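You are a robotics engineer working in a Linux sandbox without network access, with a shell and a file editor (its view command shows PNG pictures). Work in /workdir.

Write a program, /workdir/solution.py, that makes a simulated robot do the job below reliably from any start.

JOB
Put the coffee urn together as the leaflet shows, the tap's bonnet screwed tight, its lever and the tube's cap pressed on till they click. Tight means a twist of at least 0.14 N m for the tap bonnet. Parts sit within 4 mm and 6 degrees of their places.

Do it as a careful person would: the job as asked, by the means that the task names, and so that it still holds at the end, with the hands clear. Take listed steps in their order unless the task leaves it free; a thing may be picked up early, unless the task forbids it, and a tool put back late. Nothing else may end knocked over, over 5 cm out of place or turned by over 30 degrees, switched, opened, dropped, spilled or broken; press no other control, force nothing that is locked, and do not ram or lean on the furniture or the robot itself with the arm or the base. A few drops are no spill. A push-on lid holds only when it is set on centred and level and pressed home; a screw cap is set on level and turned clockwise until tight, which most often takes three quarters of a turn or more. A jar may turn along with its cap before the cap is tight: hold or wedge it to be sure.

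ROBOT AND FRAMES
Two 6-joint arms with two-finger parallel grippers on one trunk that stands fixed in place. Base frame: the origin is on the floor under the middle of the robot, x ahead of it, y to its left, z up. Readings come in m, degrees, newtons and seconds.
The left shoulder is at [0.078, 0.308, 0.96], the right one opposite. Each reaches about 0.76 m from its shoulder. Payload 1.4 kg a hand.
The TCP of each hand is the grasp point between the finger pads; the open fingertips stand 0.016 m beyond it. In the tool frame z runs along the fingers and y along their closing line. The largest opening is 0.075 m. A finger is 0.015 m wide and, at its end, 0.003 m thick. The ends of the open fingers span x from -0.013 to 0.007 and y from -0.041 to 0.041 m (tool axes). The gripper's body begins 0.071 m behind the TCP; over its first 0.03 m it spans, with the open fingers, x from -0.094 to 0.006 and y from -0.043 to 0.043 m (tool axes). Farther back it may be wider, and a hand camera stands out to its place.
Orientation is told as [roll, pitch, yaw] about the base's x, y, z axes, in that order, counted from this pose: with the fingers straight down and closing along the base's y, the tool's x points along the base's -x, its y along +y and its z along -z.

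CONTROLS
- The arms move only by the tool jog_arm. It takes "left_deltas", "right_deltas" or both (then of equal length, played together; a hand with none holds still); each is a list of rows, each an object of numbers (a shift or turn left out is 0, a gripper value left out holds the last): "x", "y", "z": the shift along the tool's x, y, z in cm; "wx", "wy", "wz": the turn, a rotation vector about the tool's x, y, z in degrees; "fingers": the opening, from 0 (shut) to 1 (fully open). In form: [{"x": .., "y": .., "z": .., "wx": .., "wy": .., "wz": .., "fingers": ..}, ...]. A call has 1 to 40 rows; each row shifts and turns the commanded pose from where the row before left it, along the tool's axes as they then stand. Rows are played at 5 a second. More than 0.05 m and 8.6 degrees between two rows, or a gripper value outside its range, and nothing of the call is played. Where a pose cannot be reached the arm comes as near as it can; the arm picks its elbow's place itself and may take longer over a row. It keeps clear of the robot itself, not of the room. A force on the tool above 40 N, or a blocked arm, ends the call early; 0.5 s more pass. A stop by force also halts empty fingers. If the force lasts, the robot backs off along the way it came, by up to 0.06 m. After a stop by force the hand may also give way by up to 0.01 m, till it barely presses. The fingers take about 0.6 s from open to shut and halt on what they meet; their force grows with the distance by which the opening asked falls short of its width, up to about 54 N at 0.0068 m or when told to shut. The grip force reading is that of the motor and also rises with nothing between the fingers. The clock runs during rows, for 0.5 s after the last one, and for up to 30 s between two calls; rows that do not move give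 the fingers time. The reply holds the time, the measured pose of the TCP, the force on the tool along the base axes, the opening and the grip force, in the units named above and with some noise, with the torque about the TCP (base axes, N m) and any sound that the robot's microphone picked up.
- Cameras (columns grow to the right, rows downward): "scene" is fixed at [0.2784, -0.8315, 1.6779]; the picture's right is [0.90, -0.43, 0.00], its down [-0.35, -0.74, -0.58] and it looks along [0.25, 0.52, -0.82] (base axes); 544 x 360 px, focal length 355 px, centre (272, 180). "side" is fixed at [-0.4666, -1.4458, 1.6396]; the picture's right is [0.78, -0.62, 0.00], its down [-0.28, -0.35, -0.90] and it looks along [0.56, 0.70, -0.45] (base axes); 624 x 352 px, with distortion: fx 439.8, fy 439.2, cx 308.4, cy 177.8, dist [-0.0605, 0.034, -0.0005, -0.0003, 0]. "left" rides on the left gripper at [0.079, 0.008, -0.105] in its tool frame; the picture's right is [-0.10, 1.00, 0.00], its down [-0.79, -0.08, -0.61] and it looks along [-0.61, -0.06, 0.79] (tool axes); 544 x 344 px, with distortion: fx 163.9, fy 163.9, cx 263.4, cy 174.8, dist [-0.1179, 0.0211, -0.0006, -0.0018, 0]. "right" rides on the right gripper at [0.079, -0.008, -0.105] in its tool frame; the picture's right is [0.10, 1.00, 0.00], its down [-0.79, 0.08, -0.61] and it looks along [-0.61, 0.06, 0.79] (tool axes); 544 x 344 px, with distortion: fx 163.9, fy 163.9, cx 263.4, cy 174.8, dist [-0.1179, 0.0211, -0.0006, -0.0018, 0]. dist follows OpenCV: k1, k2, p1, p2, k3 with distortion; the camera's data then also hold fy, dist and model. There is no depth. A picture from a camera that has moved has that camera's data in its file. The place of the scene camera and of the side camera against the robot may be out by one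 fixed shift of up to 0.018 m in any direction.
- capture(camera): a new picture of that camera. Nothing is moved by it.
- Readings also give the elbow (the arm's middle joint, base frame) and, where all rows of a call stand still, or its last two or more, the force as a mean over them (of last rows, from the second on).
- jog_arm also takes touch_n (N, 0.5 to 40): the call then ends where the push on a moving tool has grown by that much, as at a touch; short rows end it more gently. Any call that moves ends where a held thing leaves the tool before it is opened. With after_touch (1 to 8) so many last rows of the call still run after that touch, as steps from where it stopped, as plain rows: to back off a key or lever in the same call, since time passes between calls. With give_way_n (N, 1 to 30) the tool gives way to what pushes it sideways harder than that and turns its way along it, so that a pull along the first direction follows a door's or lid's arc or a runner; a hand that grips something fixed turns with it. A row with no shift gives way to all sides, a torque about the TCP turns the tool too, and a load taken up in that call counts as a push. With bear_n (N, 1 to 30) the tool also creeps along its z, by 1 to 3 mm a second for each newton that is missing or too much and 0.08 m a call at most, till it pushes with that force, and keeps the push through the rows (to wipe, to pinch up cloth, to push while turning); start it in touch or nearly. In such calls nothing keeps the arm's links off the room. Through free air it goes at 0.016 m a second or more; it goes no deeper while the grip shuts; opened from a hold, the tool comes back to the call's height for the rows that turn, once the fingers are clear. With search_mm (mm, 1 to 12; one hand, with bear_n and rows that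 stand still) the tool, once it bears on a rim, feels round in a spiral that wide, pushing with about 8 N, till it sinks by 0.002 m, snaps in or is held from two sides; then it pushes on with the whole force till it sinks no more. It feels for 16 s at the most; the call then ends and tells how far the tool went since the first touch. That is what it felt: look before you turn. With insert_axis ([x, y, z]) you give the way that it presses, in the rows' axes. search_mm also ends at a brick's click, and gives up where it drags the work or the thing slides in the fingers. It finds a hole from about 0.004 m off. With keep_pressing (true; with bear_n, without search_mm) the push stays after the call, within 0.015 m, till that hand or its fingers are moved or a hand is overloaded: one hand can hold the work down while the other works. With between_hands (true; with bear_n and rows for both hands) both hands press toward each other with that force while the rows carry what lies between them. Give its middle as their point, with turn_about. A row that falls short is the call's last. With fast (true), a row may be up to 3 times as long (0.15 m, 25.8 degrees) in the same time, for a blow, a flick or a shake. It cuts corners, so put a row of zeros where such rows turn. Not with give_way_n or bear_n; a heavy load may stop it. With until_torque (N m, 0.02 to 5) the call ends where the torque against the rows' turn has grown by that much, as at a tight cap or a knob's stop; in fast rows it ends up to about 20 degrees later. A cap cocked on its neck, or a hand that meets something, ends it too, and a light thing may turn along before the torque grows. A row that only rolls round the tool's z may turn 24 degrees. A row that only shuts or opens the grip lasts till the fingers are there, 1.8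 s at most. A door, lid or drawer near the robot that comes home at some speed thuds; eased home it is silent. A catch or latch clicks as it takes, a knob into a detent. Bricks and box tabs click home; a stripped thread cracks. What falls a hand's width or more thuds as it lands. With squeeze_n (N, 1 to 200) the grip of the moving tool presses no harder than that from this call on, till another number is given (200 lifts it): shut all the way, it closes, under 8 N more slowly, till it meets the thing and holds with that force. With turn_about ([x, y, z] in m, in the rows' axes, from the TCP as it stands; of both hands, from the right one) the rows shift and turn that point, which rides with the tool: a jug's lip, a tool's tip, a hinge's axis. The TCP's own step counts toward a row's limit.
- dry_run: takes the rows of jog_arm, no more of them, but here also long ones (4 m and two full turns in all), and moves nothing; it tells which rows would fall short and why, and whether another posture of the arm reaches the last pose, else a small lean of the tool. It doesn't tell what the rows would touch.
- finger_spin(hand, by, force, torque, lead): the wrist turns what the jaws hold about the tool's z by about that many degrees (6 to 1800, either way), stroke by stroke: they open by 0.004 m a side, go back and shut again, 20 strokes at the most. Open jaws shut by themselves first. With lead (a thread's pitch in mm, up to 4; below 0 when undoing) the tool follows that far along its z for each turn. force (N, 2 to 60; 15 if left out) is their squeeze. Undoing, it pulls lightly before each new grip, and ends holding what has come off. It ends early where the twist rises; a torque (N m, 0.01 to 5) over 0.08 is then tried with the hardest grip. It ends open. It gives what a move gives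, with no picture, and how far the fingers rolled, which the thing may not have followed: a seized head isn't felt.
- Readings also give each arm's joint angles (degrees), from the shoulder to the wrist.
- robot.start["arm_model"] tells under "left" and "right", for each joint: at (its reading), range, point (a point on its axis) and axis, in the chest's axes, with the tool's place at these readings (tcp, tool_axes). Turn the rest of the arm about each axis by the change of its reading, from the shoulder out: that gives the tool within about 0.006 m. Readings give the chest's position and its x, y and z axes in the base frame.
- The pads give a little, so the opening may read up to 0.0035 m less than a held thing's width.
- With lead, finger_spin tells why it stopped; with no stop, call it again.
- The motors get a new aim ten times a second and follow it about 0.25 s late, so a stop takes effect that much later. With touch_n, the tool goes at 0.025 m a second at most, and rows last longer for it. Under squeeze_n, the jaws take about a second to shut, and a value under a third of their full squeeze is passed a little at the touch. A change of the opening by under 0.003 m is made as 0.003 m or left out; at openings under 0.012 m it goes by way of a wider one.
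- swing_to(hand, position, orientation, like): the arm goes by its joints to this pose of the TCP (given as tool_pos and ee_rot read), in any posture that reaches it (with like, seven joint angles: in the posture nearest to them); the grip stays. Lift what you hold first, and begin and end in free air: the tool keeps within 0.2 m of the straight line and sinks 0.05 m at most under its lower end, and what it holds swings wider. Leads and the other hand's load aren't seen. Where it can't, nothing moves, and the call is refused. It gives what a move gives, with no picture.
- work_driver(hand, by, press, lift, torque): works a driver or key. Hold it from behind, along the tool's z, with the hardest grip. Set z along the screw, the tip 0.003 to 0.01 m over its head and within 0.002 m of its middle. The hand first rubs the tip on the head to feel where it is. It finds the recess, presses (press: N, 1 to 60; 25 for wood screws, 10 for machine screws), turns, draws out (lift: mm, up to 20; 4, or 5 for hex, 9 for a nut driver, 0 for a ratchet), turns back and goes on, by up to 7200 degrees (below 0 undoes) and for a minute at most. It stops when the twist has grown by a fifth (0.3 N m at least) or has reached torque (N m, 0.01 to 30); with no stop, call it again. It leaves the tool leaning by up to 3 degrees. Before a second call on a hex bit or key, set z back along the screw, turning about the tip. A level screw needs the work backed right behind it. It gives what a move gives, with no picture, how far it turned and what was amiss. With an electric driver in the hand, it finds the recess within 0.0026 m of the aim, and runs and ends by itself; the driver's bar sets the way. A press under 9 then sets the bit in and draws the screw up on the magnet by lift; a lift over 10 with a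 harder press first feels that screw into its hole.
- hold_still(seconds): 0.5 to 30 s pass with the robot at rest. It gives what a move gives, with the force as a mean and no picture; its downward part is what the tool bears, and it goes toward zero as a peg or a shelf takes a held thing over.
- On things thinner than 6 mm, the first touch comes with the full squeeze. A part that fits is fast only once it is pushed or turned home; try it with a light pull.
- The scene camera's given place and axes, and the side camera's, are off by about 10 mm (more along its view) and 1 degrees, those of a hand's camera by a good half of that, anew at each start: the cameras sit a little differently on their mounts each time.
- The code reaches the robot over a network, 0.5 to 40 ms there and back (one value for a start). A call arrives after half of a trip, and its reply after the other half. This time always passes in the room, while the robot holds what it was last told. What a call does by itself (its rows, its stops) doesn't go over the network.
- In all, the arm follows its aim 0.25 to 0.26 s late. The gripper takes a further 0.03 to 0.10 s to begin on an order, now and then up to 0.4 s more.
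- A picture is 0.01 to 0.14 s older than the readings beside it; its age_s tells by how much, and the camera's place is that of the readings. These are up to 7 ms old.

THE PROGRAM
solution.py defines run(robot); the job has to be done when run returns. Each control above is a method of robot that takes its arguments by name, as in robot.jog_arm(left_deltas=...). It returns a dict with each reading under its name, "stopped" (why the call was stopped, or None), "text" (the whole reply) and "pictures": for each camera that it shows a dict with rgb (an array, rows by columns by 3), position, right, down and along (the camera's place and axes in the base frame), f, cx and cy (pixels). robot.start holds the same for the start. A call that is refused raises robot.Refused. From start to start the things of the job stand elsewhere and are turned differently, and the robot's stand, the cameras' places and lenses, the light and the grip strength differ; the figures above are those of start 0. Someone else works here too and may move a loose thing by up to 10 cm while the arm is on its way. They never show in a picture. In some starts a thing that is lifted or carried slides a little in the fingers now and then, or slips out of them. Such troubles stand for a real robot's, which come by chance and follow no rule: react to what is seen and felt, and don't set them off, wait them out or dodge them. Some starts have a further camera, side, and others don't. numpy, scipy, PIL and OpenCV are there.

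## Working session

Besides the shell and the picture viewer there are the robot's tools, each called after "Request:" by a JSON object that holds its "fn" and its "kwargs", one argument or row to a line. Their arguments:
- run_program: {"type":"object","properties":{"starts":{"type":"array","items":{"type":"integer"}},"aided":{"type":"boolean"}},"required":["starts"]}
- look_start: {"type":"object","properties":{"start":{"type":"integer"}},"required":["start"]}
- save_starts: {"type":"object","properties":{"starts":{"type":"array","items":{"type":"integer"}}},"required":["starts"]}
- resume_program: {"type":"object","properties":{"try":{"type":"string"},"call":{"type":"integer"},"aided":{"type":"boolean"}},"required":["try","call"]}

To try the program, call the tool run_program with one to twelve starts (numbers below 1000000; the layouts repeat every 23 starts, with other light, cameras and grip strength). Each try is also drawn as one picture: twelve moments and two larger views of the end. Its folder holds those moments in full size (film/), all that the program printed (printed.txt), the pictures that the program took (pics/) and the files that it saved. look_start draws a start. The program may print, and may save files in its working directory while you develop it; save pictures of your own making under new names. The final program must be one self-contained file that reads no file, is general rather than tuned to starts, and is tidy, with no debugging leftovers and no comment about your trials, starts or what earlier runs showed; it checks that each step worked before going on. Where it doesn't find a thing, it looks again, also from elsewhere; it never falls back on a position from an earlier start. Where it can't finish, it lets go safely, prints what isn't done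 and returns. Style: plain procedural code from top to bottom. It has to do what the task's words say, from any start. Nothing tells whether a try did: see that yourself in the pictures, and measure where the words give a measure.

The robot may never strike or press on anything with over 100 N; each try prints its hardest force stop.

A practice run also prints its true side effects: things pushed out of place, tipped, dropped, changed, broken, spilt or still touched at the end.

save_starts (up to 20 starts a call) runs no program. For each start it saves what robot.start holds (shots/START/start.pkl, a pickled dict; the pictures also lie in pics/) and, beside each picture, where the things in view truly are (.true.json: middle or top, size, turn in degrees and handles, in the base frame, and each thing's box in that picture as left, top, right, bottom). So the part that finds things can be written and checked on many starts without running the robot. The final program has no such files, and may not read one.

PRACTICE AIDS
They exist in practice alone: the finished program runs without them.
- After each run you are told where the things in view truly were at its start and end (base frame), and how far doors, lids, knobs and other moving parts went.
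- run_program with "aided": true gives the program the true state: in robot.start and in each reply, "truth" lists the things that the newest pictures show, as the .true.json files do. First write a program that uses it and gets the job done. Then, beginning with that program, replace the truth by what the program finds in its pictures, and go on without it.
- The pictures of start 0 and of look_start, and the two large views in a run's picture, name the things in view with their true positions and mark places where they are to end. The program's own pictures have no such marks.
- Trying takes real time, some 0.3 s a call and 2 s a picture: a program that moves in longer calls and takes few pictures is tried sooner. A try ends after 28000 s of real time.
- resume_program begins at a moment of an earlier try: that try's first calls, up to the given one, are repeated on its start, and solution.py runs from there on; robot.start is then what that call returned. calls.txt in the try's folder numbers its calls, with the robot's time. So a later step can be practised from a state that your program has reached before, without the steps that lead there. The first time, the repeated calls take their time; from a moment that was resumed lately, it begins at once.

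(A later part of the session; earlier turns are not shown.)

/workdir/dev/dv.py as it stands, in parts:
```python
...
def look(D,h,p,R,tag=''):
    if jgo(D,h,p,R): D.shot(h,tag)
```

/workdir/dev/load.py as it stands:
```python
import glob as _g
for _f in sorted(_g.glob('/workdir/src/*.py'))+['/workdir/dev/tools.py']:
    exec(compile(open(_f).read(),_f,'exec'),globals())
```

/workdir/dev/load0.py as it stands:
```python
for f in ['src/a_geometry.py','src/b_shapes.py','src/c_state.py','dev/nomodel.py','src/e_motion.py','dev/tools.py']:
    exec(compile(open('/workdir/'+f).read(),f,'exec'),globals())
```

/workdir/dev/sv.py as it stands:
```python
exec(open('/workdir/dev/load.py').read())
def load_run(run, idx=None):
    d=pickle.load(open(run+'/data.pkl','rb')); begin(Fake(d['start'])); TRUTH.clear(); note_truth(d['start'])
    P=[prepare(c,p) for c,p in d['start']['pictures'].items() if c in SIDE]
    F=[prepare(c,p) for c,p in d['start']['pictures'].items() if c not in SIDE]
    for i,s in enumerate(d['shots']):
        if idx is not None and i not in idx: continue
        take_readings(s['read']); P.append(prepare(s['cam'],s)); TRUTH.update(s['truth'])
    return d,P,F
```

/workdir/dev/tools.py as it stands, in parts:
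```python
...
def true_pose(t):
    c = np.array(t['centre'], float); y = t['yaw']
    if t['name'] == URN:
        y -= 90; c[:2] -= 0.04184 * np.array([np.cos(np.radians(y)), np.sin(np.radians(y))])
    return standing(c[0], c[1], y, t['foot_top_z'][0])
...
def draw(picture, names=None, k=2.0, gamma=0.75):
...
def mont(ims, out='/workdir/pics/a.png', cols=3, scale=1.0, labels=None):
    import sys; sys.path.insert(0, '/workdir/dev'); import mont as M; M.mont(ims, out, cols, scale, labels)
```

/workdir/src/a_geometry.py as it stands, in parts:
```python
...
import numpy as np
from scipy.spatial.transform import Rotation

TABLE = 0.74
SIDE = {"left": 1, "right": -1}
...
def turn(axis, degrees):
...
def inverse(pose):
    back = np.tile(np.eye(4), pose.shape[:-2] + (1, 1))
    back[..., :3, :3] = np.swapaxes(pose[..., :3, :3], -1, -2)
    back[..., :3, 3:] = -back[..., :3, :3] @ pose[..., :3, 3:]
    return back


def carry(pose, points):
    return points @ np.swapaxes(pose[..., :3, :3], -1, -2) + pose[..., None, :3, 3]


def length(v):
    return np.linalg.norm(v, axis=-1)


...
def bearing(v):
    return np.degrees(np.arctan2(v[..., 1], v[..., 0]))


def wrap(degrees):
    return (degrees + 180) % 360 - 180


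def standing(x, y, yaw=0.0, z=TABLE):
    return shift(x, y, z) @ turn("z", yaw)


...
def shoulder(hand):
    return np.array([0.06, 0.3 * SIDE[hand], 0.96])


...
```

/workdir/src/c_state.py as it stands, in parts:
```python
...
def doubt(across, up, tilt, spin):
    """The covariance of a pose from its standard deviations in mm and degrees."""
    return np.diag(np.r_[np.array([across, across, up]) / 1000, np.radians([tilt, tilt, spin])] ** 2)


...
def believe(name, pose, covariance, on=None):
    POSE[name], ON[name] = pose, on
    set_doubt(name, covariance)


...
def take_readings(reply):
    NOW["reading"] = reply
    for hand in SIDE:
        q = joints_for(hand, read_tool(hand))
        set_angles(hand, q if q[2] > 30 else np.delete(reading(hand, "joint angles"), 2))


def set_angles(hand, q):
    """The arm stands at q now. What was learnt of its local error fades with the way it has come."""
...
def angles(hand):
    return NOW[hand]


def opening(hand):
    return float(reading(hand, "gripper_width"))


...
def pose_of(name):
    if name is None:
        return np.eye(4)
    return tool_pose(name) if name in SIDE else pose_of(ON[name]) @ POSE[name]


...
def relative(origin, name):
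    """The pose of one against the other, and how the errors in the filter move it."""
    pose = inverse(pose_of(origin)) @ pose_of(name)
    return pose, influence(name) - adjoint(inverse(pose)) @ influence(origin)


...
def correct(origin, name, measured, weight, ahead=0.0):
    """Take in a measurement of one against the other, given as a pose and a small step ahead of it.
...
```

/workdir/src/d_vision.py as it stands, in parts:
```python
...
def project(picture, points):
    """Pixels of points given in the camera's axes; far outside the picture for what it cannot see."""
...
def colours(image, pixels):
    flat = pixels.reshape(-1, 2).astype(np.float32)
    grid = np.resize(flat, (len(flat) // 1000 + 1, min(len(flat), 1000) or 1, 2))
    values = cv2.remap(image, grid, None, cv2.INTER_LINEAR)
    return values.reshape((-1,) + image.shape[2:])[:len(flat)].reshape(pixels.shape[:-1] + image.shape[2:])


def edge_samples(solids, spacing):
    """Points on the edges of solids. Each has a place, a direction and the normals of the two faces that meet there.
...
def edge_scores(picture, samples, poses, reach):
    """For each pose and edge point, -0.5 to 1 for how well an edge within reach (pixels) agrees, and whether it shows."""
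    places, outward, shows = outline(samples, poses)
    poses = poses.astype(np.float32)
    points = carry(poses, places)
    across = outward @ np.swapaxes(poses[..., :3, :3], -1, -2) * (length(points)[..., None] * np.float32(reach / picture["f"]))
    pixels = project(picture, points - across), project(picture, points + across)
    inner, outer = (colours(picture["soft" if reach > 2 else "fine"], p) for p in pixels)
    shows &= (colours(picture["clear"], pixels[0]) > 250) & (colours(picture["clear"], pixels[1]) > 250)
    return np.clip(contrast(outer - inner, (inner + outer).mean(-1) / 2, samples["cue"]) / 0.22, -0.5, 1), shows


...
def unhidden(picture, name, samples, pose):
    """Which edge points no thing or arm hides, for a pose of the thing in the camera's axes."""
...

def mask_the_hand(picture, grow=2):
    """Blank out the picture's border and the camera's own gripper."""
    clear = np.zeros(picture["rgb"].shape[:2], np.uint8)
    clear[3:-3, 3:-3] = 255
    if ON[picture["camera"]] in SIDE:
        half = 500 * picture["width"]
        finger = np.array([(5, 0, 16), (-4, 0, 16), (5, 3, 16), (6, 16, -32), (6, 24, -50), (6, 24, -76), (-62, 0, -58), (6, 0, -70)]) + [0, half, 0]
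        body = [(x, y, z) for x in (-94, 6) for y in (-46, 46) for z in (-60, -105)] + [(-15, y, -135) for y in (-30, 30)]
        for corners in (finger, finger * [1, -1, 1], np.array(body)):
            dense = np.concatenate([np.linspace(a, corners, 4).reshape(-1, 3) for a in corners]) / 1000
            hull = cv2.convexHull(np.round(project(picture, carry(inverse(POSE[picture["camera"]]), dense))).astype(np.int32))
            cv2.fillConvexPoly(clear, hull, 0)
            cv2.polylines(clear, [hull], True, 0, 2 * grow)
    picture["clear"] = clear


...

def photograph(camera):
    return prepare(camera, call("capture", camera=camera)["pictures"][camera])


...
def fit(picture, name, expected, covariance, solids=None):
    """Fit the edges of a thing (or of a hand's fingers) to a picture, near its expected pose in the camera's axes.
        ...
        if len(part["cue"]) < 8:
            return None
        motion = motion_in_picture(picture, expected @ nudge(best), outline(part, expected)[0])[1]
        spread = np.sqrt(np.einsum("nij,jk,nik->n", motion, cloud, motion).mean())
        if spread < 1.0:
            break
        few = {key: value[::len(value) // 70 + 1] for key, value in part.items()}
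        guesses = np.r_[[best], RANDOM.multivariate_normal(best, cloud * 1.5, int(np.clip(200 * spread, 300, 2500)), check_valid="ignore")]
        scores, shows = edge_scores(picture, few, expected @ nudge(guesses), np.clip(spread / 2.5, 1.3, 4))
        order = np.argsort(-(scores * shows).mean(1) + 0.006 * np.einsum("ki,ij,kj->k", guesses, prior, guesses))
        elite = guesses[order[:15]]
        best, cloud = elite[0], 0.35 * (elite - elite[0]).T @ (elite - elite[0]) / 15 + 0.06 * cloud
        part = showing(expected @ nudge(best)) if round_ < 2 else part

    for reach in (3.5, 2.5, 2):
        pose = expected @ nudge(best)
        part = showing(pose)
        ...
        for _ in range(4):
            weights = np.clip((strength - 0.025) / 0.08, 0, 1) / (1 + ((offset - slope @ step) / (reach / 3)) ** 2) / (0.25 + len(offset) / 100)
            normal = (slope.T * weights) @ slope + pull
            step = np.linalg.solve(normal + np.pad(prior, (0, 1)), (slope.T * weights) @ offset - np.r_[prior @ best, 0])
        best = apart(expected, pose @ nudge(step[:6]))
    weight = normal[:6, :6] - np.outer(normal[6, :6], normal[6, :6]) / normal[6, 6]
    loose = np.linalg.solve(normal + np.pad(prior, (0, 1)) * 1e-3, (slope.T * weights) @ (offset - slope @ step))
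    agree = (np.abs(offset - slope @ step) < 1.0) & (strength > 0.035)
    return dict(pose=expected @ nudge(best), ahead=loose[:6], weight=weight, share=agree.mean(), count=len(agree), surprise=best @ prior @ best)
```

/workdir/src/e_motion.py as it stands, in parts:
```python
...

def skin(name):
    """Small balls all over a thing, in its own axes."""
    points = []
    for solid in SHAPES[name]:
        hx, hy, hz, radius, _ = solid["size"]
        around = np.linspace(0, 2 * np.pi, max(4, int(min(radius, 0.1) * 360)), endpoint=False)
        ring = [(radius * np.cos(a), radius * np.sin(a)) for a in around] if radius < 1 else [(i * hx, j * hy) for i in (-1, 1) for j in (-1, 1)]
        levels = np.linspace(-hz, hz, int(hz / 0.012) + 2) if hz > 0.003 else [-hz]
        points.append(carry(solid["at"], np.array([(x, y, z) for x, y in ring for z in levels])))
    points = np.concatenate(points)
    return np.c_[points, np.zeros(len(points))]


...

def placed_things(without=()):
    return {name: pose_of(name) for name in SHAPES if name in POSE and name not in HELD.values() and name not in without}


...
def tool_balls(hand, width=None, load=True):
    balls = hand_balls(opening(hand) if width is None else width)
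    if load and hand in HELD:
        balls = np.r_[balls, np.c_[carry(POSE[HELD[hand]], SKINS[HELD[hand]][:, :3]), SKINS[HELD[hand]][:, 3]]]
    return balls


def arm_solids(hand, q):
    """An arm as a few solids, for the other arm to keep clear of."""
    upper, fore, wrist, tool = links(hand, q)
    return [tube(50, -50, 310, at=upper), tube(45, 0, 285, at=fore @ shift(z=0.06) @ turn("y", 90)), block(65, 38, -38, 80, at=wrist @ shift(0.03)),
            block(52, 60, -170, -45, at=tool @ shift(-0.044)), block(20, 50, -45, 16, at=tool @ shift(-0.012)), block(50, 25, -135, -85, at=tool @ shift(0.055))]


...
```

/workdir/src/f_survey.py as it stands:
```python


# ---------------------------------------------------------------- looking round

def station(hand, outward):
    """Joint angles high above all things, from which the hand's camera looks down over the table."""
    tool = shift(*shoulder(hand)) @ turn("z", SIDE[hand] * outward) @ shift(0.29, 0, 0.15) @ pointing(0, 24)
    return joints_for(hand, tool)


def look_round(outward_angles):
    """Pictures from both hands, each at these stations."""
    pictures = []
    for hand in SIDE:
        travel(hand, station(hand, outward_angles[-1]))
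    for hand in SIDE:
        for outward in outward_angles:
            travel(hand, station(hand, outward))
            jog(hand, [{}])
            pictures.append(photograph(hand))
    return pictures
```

View /workdir/pics/a.png

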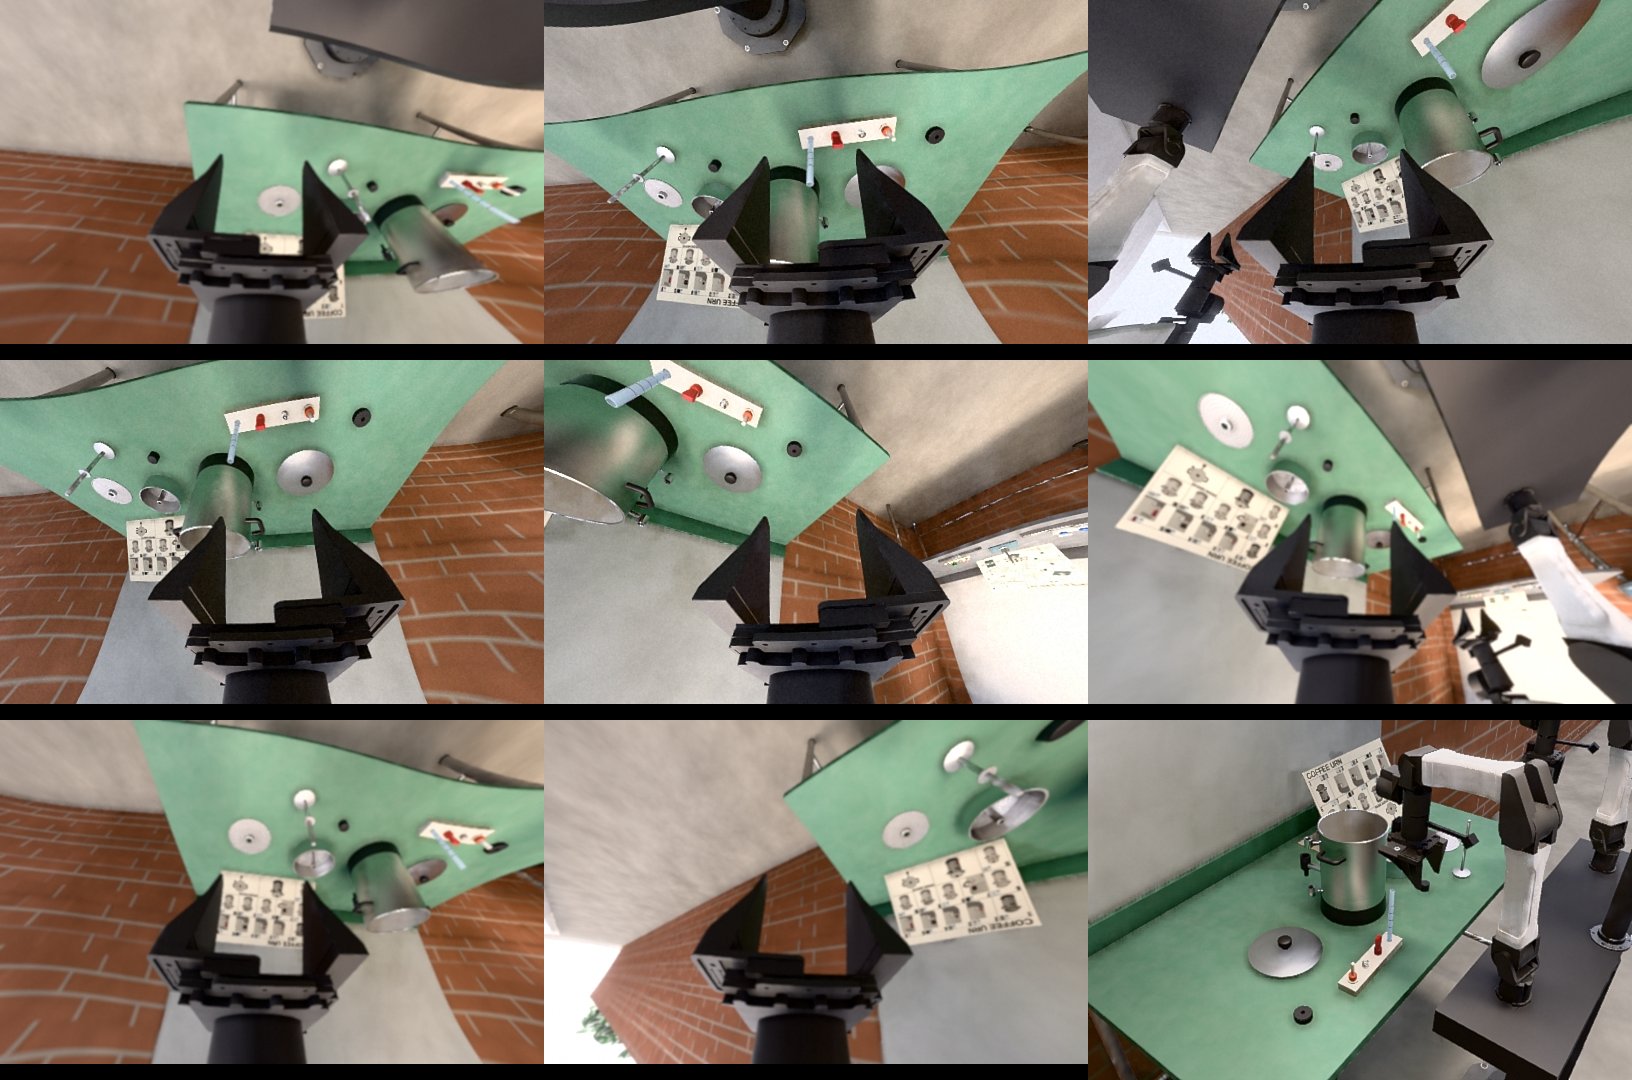

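```bash
cd /workdir; python3 - <<'E'
import re
s=open('src/d_vision.py').read()
old=s[s.index('def mask_the_hand'):s.index('def photograph')]
new='''def blank(picture, clear, corners, grow):
    """Blank out what lies between these points, given in the camera's axes."""
    points = np.concatenate([np.linspace(a, corners, 4).reshape(-1, 3) for a in corners[::len(corners) // 12 + 1]] + [corners])
    points = points[points[:, 2] > 0.3 * length(points)]
    if len(points):
        hull = cv2.convexHull(np.round(project(picture, points)).astype(np.int32))
        cv2.fillConvexPoly(clear, hull, 0)
        cv2.polylines(clear, [hull], True, 0, 2 * grow)


def mask_the_hand(picture):
    """Blank out the picture's border and the camera's own gripper."""
    picture["clear"] = np.pad(np.full(np.subtract(picture["rgb"].shape[:2], 6), 255, np.uint8), 3)
    if ON[picture["camera"]] in SIDE:
        finger = np.array([(5, 0, 16), (-4, 0, 16), (5, 3, 16), (6, 16, -32), (6, 24, -50), (6, 24, -76), (-62, 0, -58), (6, 0, -70)])
        finger = finger + [0, 500 * picture["width"], 0]
        body = [(x, y, z) for x in (-94, 6) for y in (-46, 46) for z in (-60, -105)] + [(-15, y, -135) for y in (-30, 30)]
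        for corners in (finger, finger * [1, -1, 1], np.array(body)):
            blank(picture, picture["clear"], carry(inverse(POSE[picture["camera"]]), corners / 1000), 2)


def prepare(camera, picture):
    """A picture, with all that is needed to read it now or later."""
    image = picture["rgb"].astype(np.float32)
    picture = dict(picture, camera=f"{camera} camera", angles={hand: angles(hand) for hand in SIDE}, width=opening(camera) if camera in SIDE else 0,
                   fine=cv2.GaussianBlur(image, (0, 0), 0.6), soft=cv2.GaussianBlur(image, (0, 0), 1.4))
    mask_the_hand(picture)
    return picture


'''
s=s.replace(old,new)
open('src/d_vision.py','w').write(s)
s=open('src/e_motion.py').read()
old=s[s.index('def skin(name)'):s.index('def placed_things')]
new='''def skin(solid):
    """Points all over a solid."""
    hx, hy, hz, radius, _ = solid["size"]
    around = np.linspace(0, 2 * np.pi, max(6, int(min(radius, 0.1) * 360)), endpoint=False)
    ring = [(radius * np.cos(a), radius * np.sin(a)) for a in around] if radius < 1 else [(i * hx, j * hy) for i in (-1, 1) for j in (-1, 1)]
    levels = np.linspace(-hz, hz, int(hz / 0.012) + 2) if hz > 0.003 else [-hz]
    return carry(solid["at"], np.array([(x, y, z) for x, y in ring for z in levels]))


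SKINS = {name: np.concatenate([skin(solid) for solid in SHAPES[name]]) for name in SHAPES}


'''
s=s.replace(old,new)
s=s.replace('''np.c_[carry(POSE[HELD[hand]], SKINS[HELD[hand]][:, :3]), SKINS[HELD[hand]][:, 3]]]''','''np.pad(carry(POSE[HELD[hand]], SKINS[HELD[hand]]), ((0, 0), (0, 1)))]''')
open('src/e_motion.py','w').write(s)
E
cat > src/d_vision2.py <<'E'


# ---------------------------------------------------------------- finding and following the things

def recall(picture):
    """Let the filter's arms stand as they did when the picture was taken."""
    for hand in SIDE:
        set_angles(hand, picture["angles"][hand])


def trial(picture, name, solids=None, looser=1.0):
    """Fit a thing where the filter expects it."""
    expected, matrix = relative(picture["camera"], name)
    return fit(picture, name, expected, looser ** 2 * matrix @ NOW["doubt"] @ matrix.T, solids)


def accept(picture, name, found):
    weight = np.linalg.solve(found["weight"] @ doubt(0.2, 0.2, 0.1, 0.1) + np.eye(6), found["weight"])
    correct(picture["camera"], name, found["pose"], weight, found["ahead"])


def observe(picture, name, solids=None):
    """Correct the filter by a thing in a picture. True if it was seen, False if it should show but doesn't, else None."""
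    found = trial(picture, name, solids)
    if found is None:
        return None
    if found["share"] < 0.55 or found["surprise"] > 25:
        return False
    accept(picture, name, found)
    return True


def unexplained(picture, name):
    """The picture with the arms and all other known things blanked out."""
    clear, back = picture["clear"].copy(), inverse(pose_of(picture["camera"]))
    solids = [(pose_of(other), solid) for other in SHAPES if other in POSE and other != name for solid in SHAPES[other]]
    solids += [(np.eye(4), solid) for hand in SIDE if ON[picture["camera"]] != hand for solid in arm_solids(hand, angles(hand))]
    for pose, solid in solids:
        blank(picture, clear, carry(back @ pose, skin(solid)), 1)
    return dict(picture, clear=clear)


def likeness(picture, solids, poses, step):
    """For each pose in the room: the share of the edges that agree with the picture, and the share that is in view."""
    seen, result = (inverse(pose_of(picture["camera"])) @ poses).astype(np.float32), np.zeros((2, len(poses)))
    samples = edge_samples(solids, 0.006)
    middle = carry(seen, samples["place"].mean(0)[None])[:, 0]
    chosen = np.flatnonzero(colours(np.ones_like(picture["clear"]), project(picture, middle)) > 0)
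    for count, share in ((14, 1.0), (70, 0.08)):
        few = {key: value[np.linspace(0, len(value) - 1, count).astype(int)] for key, value in samples.items()}
        chosen = chosen[np.argsort(-result[0, chosen])[:int(share * len(chosen)) + 300]]
        result[0] = 0
        for part in np.array_split(chosen, len(chosen) // 2000 + 1) if len(chosen) else ():
            reach = np.clip(0.7 * step * picture["f"] / length(middle[part]), 1.6, 5)[:, None, None]
            scores, shows, faces = edge_scores(picture, few, seen[part], reach)
            result[:, part] = np.array([(scores * shows).sum(1), shows.sum(1)]) / (faces.sum(1) + 1)
    return result


def seek(name, pictures, solids, step, yaws=(0.0,), blur=0.012, height=TABLE):
    """The pose in reach at which the solids, standing upright, agree best with the pictures; and how well they do."""
    grid = np.stack(np.meshgrid(np.arange(-0.1, 1.0, step), np.arange(-1.05, 1.05, step), yaws, indexing="ij"), -1)
    near = np.min([length(grid[..., :2] - shoulder(hand)[:2]) for hand in SIDE], 0)
    free = (near > 0.15) & (near < (0.95 if name == LEAFLET else 0.85))
    poses = standing(*grid[free].T, height)
    agree, view, sharp = np.zeros((3,) + free.shape)
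    for picture in pictures:
        recall(picture)
        maps = np.zeros((2,) + free.shape)
        maps[:, free] = likeness(unexplained(picture, name), solids, poses, step)
        size = 2 * int(round(blur / step)) + 1
        agree, view, sharp = agree + maximum_filter(maps[0], (size, size, 1)), view + maps[1], sharp + maps[0]
    merit = ((0.8 * agree + 0.2 * sharp) / (view + 1.5))[free]
    return poses[merit.argmax()], merit.max()
E
python3 - <<'E'
s=open('/workdir/src/a_geometry.py').read()
s=s.replace("from scipy.spatial","from scipy.ndimage import maximum_filter\nfrom scipy.spatial");open('/workdir/src/a_geometry.py','w').write(s)
s=open('/workdir/src/d_vision.py').read()
s=s.replace('''how well an edge within reach (pixels) agrees, and whether it shows."""
    places, outward, shows = outline''','''how well an edge within reach (pixels) agrees; whether it is in the
    clear part of the picture; and whether it faces the camera."""
    places, outward, faces = outline''')
s=s.replace('''picture["soft" if reach > 2 else "fine"]''','''picture["soft" if np.mean(reach) > 2 else "fine"]''')
s=s.replace('''    shows &= (colours(picture["clear"], pixels[0]) > 250)''','''    shows = faces & (colours(picture["clear"], pixels[0]) > 250)''')
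s=s.replace('''/ 0.22, -0.5, 1), shows''','''/ 0.22, -0.5, 1), shows, faces''')
s=s.replace('''scores, shows = edge_scores(picture, few''','''scores, shows, _ = edge_scores(picture, few''')
open('/workdir/src/d_vision.py','w').write(s)
E
cat > /tmp/a.py <<'E'
exec(open('/workdir/dev/sv.py').read())
for s in (4,13,15,19,22,12):
    d,P,F=load_run(f'runs/010_start{s}',range(6))
    for p in P[:2]: recall(p); observe(p,ON[p['camera']])
    for p in P: mask_the_hand(p)
    T=true_pose(TRUTH[URN]); t=time.time()
    pose,m=seek(URN,P+F[:1],URN_BODY[2:],0.012,blur=0.036)
    print(s,'urn',1000*(pose-T)[:2,3],m,time.time()-t)
    for p in P+F[:1]:
        pose,m=seek(URN,[p],URN_BODY[2:],0.012,blur=0);print('    ',p['camera'],1000*(pose-T)[:2,3],m*2.5)
E
python3 /tmp/a.py
```

```text
4 urn [ 24.6108 -18.6265] 0.6417498874179001 0.5021629333496094
     right camera [ 24.6108 -18.6265] 0.8697589595666093
     left camera [-23.3892 -30.6265] 0.49481123465078847
     left camera [0.6108 5.3735] 0.8300394514587028
     left camera [-11.3892   5.3735] 0.7132603440965926
     left camera [-23.3892   5.3735] 0.7324846820718439
     right camera [12.6108  5.3735] 0.8295466390888342
     right camera [36.6108  5.3735] 0.8440050531606207
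     right camera [  72.6108 -246.6265] 0.6326265279957324
     scene camera [24.6108 -6.6265] 0.8958380860709103
13 urn [23.9984 -4.7267] 0.6140329645585424 0.4745337963104248
     right camera [ -24.0016 -544.7267] 0.5123718635185616
     left camera [23.9984 43.2733] 0.8669685577013477
     left camera [  23.9984 -352.7267] 0.7092342493724237
     left camera [35.9984 -4.7267] 0.8195774541424878
     left camera [35.9984 31.2733] 0.8428531712879337
     right camera [ -36.0016 -280.7267] 0.6886093602704175
     right camera [-36.0016  31.2733] 0.8255319200323884
     right camera [  71.9984 -604.7267] 0.4622839998315883
     scene camera [-192.0016  295.2733] 0.561030741487996
15 urn [-4.1855  1.4602] 0.7089875526537964 0.49684929847717285
     right camera [-16.1855   1.4602] 0.5302688612866757
     left camera [-4.1855 49.4602] 0.625
     left camera [31.8145  1.4602] 0.8878134027381854
     left camera [31.8145 13.4602] 0.8610069958460814
     left camera [-4.1855 37.4602] 0.660377358490566
     right camera [7.8145 1.4602] 0.8194802124376243
     right camera [-4.1855  1.4602] 0.8228433201078735
     right camera [-4.1855  1.4602] 0.7145490050315859
     scene camera [ -4.1855 -10.5398] 0.8235870944997653
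19 urn [-15.9186  33.7381] 0.6750932592030056 0.4834599494934082
     right camera [-135.9186 -722.2619] 0.4906748653797621
     left camera [-471.9186  465.7381] 0.6661356327145598
     left camera [-27.9186  33.7381] 0.8068056051441701
     left camera [-39.9186  33.7381] 0.7717392458553202
     left camera [-15.9186  57.7381] 0.5854225158691406
     right camera [-3.9186 45.7381] 0.724852784665045
     right camera [-3.9186 21.7381] 0.7421729973787385
     right camera [-3.9186 33.7381] 0.7297087572291938
     scene camera [-507.9186 -458.2619] 0.7867052255432462
22 urn [-29.4328  17.177 ] 0.6141659750528102 0.49268054962158203
     right camera [ -53.4328 -246.823 ] 0.6433478096463032
     left camera [-29.4328  17.177 ] 0.707157608730341
     left camera [-29.4328  41.177 ] 0.7161435915555568
     left camera [-29.4328  17.177 ] 0.853719711303711
     left camera [ 78.5672 293.177 ] 0.5028483037198527
     right camera [-17.4328 -18.823 ] 0.8384823945402369
     right camera [ -53.4328 -258.823 ] 0.6364061788547258
     right camera [ -65.4328 -234.823 ] 0.6683880942208427
     scene camera [-17.4328  -6.823 ] 0.7526220519686005
12 urn [23.9068 22.0036] 0.5973054832707078 0.46692395210266113
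     right camera [  11.9068 -361.9964] 0.5924156243852574
     left camera [ 107.9068 -553.9964] 0.5826727549235027
     left camera [-24.0932  10.0036] 0.8563802421437523
     left camera [-0.0932 10.0036] 0.8181111109739094
     left camera [23.9068 -1.9964] 0.8775750750062095
     right camera [23.9068 -1.9964] 0.7107423673010176
     right camera [ 11.9068 -13.9964] 0.7383450497402233
     right camera [ -48.0932 -385.9964] 0.5779110351738904
     scene camera [23.9068 34.0036] 0.5748969218770013
```

```bash
cd /workdir; cat >> src/f_survey.py <<'E'


def placed(solids, pose):
    return [dict(solid, at=pose @ solid["at"]) for solid in solids]


def nearest_first(pictures, name):
    def distance(picture):
        recall(picture)
        return length(relative(picture["camera"], name)[0][:3, 3])
    return sorted(pictures, key=distance)


def confirm(name, pictures, solids=None):
    """Fit a thing in all pictures; whether most of those that should show it do."""
    verdicts = []
    for picture in nearest_first(pictures, name):
        recall(picture)
        verdicts.append(observe(picture, name, solids))
    return verdicts.count(True) > verdicts.count(False)


def urn_yaw(pictures):
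    """By how much the urn has to be turned for its tap and handles to agree best with the pictures."""
    yaws, merit = np.arange(0.0, 360, 3), np.zeros(120)
    samples = edge_samples(SHAPES[URN][len(URN_BODY):], 0.007)
    for picture in pictures:
        recall(picture)
        poses = relative(picture["camera"], URN)[0] @ turn("z", yaws)
        scores, shows, _ = edge_scores(picture, samples, poses, 2)
        for k in np.flatnonzero(shows.any(1)):
            merit[k] += ((scores[k] - 0.15) * shows[k] * unhidden(picture, URN, samples, poses[k])).sum()
    return yaws[merit.argmax()]


def find_everything(pictures):
    """Find the things that are not known yet, the large ones first: they also show how the cameras truly look."""
    loaded_board = SHAPES[BOARD] + [solid for name, pose in ON_BOARD.items() for solid in placed(SHAPES[name], pose)]
    plan = [(URN, URN_BODY[2:], 0.012, [0.0], 0.036), (SPREADER, None, 0.008, [0.0], 0.016), (LID, None, 0.008, [0.0], 0.016),
            (BOARD, loaded_board, 0.012, np.arange(0.0, 360, 8), 0.012), (BASKET, None, 0.006, [0.0], 0.006), (STEM, None, 0.006, [0.0], 0.006),
            (BONNET, None, 0.005, [0.0], 0.005), (CAP, None, 0.005, [0.0], 0.005)]
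    for name, solids, step, yaws, blur in plan:
        if name in POSE:
            continue
        pose, merit = seek(name, pictures, solids or SHAPES[name], step, yaws, blur)
        believe(name, pose, doubt(1000 * (blur + step / 2), 0.3, 0.1, 6 if len(yaws) > 1 else 0))
        ok = confirm(name, pictures, URN_BODY if name == URN else solids)
        print(name, round(merit, 2), ok)
        if name == URN:
            believe(URN, POSE[URN] @ turn("z", urn_yaw(pictures)), NOW["doubt"][SLOT[URN], SLOT[URN]] * 0 + doubt(5, 0.3, 0.1, 4))
    take_readings(NOW["reading"])
E
cat > /tmp/a.py <<'E'
exec(open('/workdir/dev/sv.py').read())
import sys
_obs=observe
def observe(picture,name,solids=None):
    f=trial(picture,name,solids)
    if f is None: V.append('-'); return None
    V.append('%s%.2f/%d/%.0f'%(picture['camera'][0],f['share'],f['count'],f['surprise']))
    if f['share']<0.55 or f['surprise']>25: return False
    accept(picture,name,f); return True
_c=confirm
def confirm(name,*a):
    V.clear();r=_c(name,*a);print('     ',' '.join(V), '| err',np.round(1000*(pose_of(name)-true_pose(TRUTH[name]))[:3,3],1) if name in TRUTH else '');return r
V=[]
for s in eval(sys.argv[1]):
    d,P,F=load_run(f'runs/010_start{s}',range(6));t=time.time()
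    for p in P[:2]: recall(p); observe(p,ON[p['camera']])
    for p in P: mask_the_hand(p)
    find_everything(P+F[:1])
    print(s,'time',time.time()-t,'yaw err',wrap(bearing(POSE[URN][:,0])-bearing(true_pose(TRUTH[URN])[:,0])),wrap(bearing(POSE[BOARD][:,0])-bearing(true_pose(TRUTH[BOARD])[:,0])))
    ims=[]
    for p in P+F[:1]: recall(p); ims.append(draw(p,k=1.0))
    mont(ims)
E
python3 /tmp/a.py 13,19,4
```

```text
      l0.93/134/2 l0.95/170/3 l0.78/60/4 l1.00/58/3 r0.46/48/11 r0.89/19/0 r0.85/52/1 - s0.90/31/2 | err [-16.2  10.8   0. ]
coffee urn 0.61 True
      r1.00/24/1 l1.00/37/0 r0.98/48/2 l1.00/41/2 r1.00/51/0 l1.00/48/1 r1.00/14/0 - s1.00/20/2 | err [-6.2  6.2  0. ]
spreader plate 0.74 True
      l1.00/57/2 l1.00/80/1 l1.00/33/1 - r1.00/48/0 - - - s0.98/100/0 | err [-17.3   7.1   0.1]
urn lid 0.73 True
      l0.92/212/0 - - - r0.50/100/1 - - - s0.86/214/2 | err [-12.8   4.3   0.1]
tap parts board 0.46 True
      l1.00/67/0 l0.97/67/2 l1.00/62/1 r0.97/39/1 r0.94/53/0 - r1.00/51/0 - s1.00/13/1 | err [-8.8  3.   0. ]
coffee basket 0.7 True
      l0.64/97/0 l0.67/95/0 l0.68/19/1 l0.92/12/0 - r0.64/58/0 - - s0.84/85/0 | err [-9.4  3.  -0. ]
pump stem 0.44 True
      l0.68/22/2 l0.50/22/4 - - r0.64/14/0 - - - s0.36/22/2 | err [ 61.1 -65.8  -0. ]
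tap bonnet 0.66 False
      l0.42/12/0 l0.14/14/5 - - - - - - - | err [ 181. -274.    0.]
tube cap 0.7 False
13 time 31.029563903808594 yaw err -1.000002544603774 -0.02698663886724262
      r1.00/21/0 r0.88/60/0 r0.90/49/1 l0.88/76/2 l0.95/74/2 l0.85/55/2 r0.85/62/3 l0.77/35/2 s0.86/173/2 | err [-0.1 -9.6  0. ]
coffee urn 0.68 True
      r1.00/47/0 r1.00/62/0 r1.00/61/0 r1.00/17/0 l1.00/10/0 l1.00/39/0 l1.00/32/0 - s1.00/84/1 | err [-6.2 -2.9 -0. ]
spreader plate 0.76 True
      l0.98/57/0 l1.00/78/0 l1.00/73/0 l0.97/72/1 r0.97/60/2 r0.98/49/0 r0.98/56/1 - s0.83/35/0 | err [ 4.2 -8.3  0. ]
urn lid 0.77 True
      l0.95/158/0 l0.92/195/0 l0.96/183/1 l0.94/160/1 r0.91/170/2 r0.96/94/0 r0.89/149/1 - s0.90/163/1 | err [ 3.3 -6.9  0.1]
tap parts board 0.65 True
      r1.00/16/0 r0.85/54/0 r0.73/52/0 r0.84/51/0 l0.53/45/0 l0.55/44/0 l0.54/35/0 - s0.78/74/0 | err [-2.4 -6.6 -0. ]
coffee basket 0.58 True
      - r0.61/79/0 r0.59/83/0 r0.33/27/0 l0.62/71/0 l0.67/66/0 l0.89/61/0 - s0.55/83/0 | err [-1.7 -4.5 -0. ]
pump stem 0.46 True
      r1.00/20/0 l1.00/19/0 l1.00/18/0 r1.00/18/0 l1.00/18/0 r1.00/17/0 - - s1.00/14/0 | err [ 1.1 -4.1  0.1]
tap bonnet 0.82 True
      r1.00/20/0 r0.89/18/0 r1.00/18/0 r1.00/11/0 l1.00/14/0 l1.00/14/0 l1.00/14/0 - s1.00/18/1 | err [-1.9 -3.5  0.1]
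tube cap 0.85 True
19 time 30.08535671234131 yaw err -0.9999989340205389 -0.9432033253699501
      l0.37/52/8 l0.96/135/1 l0.93/132/2 l0.78/112/1 r0.78/136/1 r0.81/124/1 r0.86/111/2 - s0.98/169/0 | err [ 3.5 -8.5 -0. ]
coffee urn 0.64 True
      r1.00/54/0 r0.97/60/1 r0.95/58/1 r1.00/57/1 l1.00/48/5 l1.00/38/6 l0.98/44/1 - - | err [ -0.5 -12.3   0.1]
spreader plate 0.73 True
      l1.00/32/0 l1.00/84/0 l1.00/81/1 l0.98/63/0 r0.94/33/1 r0.95/41/2 r0.88/34/2 - s0.95/110/1 | err [ 4.2 -3.4 -0. ]
urn lid 0.75 True
      l0.90/245/1 l0.89/205/0 l0.92/184/1 l0.93/121/1 r0.75/122/0 r0.83/144/1 r0.79/136/0 - s0.86/216/0 | err [ 1.9 -4.1  0.2]
tap parts board 0.63 True
      r0.93/58/0 l1.00/22/0 r0.98/55/0 r0.11/9/0 l0.98/54/0 r0.90/52/1 l1.00/51/1 - - | err [ 0.8 -8.4  0.1]
coffee basket 0.66 True
      r0.44/89/0 r0.63/91/0 r0.66/89/0 r0.55/82/1 l0.75/73/1 l0.69/45/0 l0.77/64/1 - s0.68/38/1 | err [-1.3 -8.6  0.1]
pump stem 0.48 True
      l0.75/20/1 r0.68/19/1 l1.00/18/0 r0.61/18/1 r0.59/17/1 l0.71/17/0 r0.38/8/2 - s1.00/8/2 | err [  53.7 -595.4    0.1]
tap bonnet 0.8 True
      l0.61/18/1 l0.47/17/1 l0.53/15/0 - r0.86/14/2 r0.64/14/1 r0.43/14/1 - s0.58/24/1 | err [-54.3 586.1   0.1]
tube cap 0.69 True
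4 time 31.03143811225891 yaw err -1.295219439612083e-05 -0.6221395788548421
```

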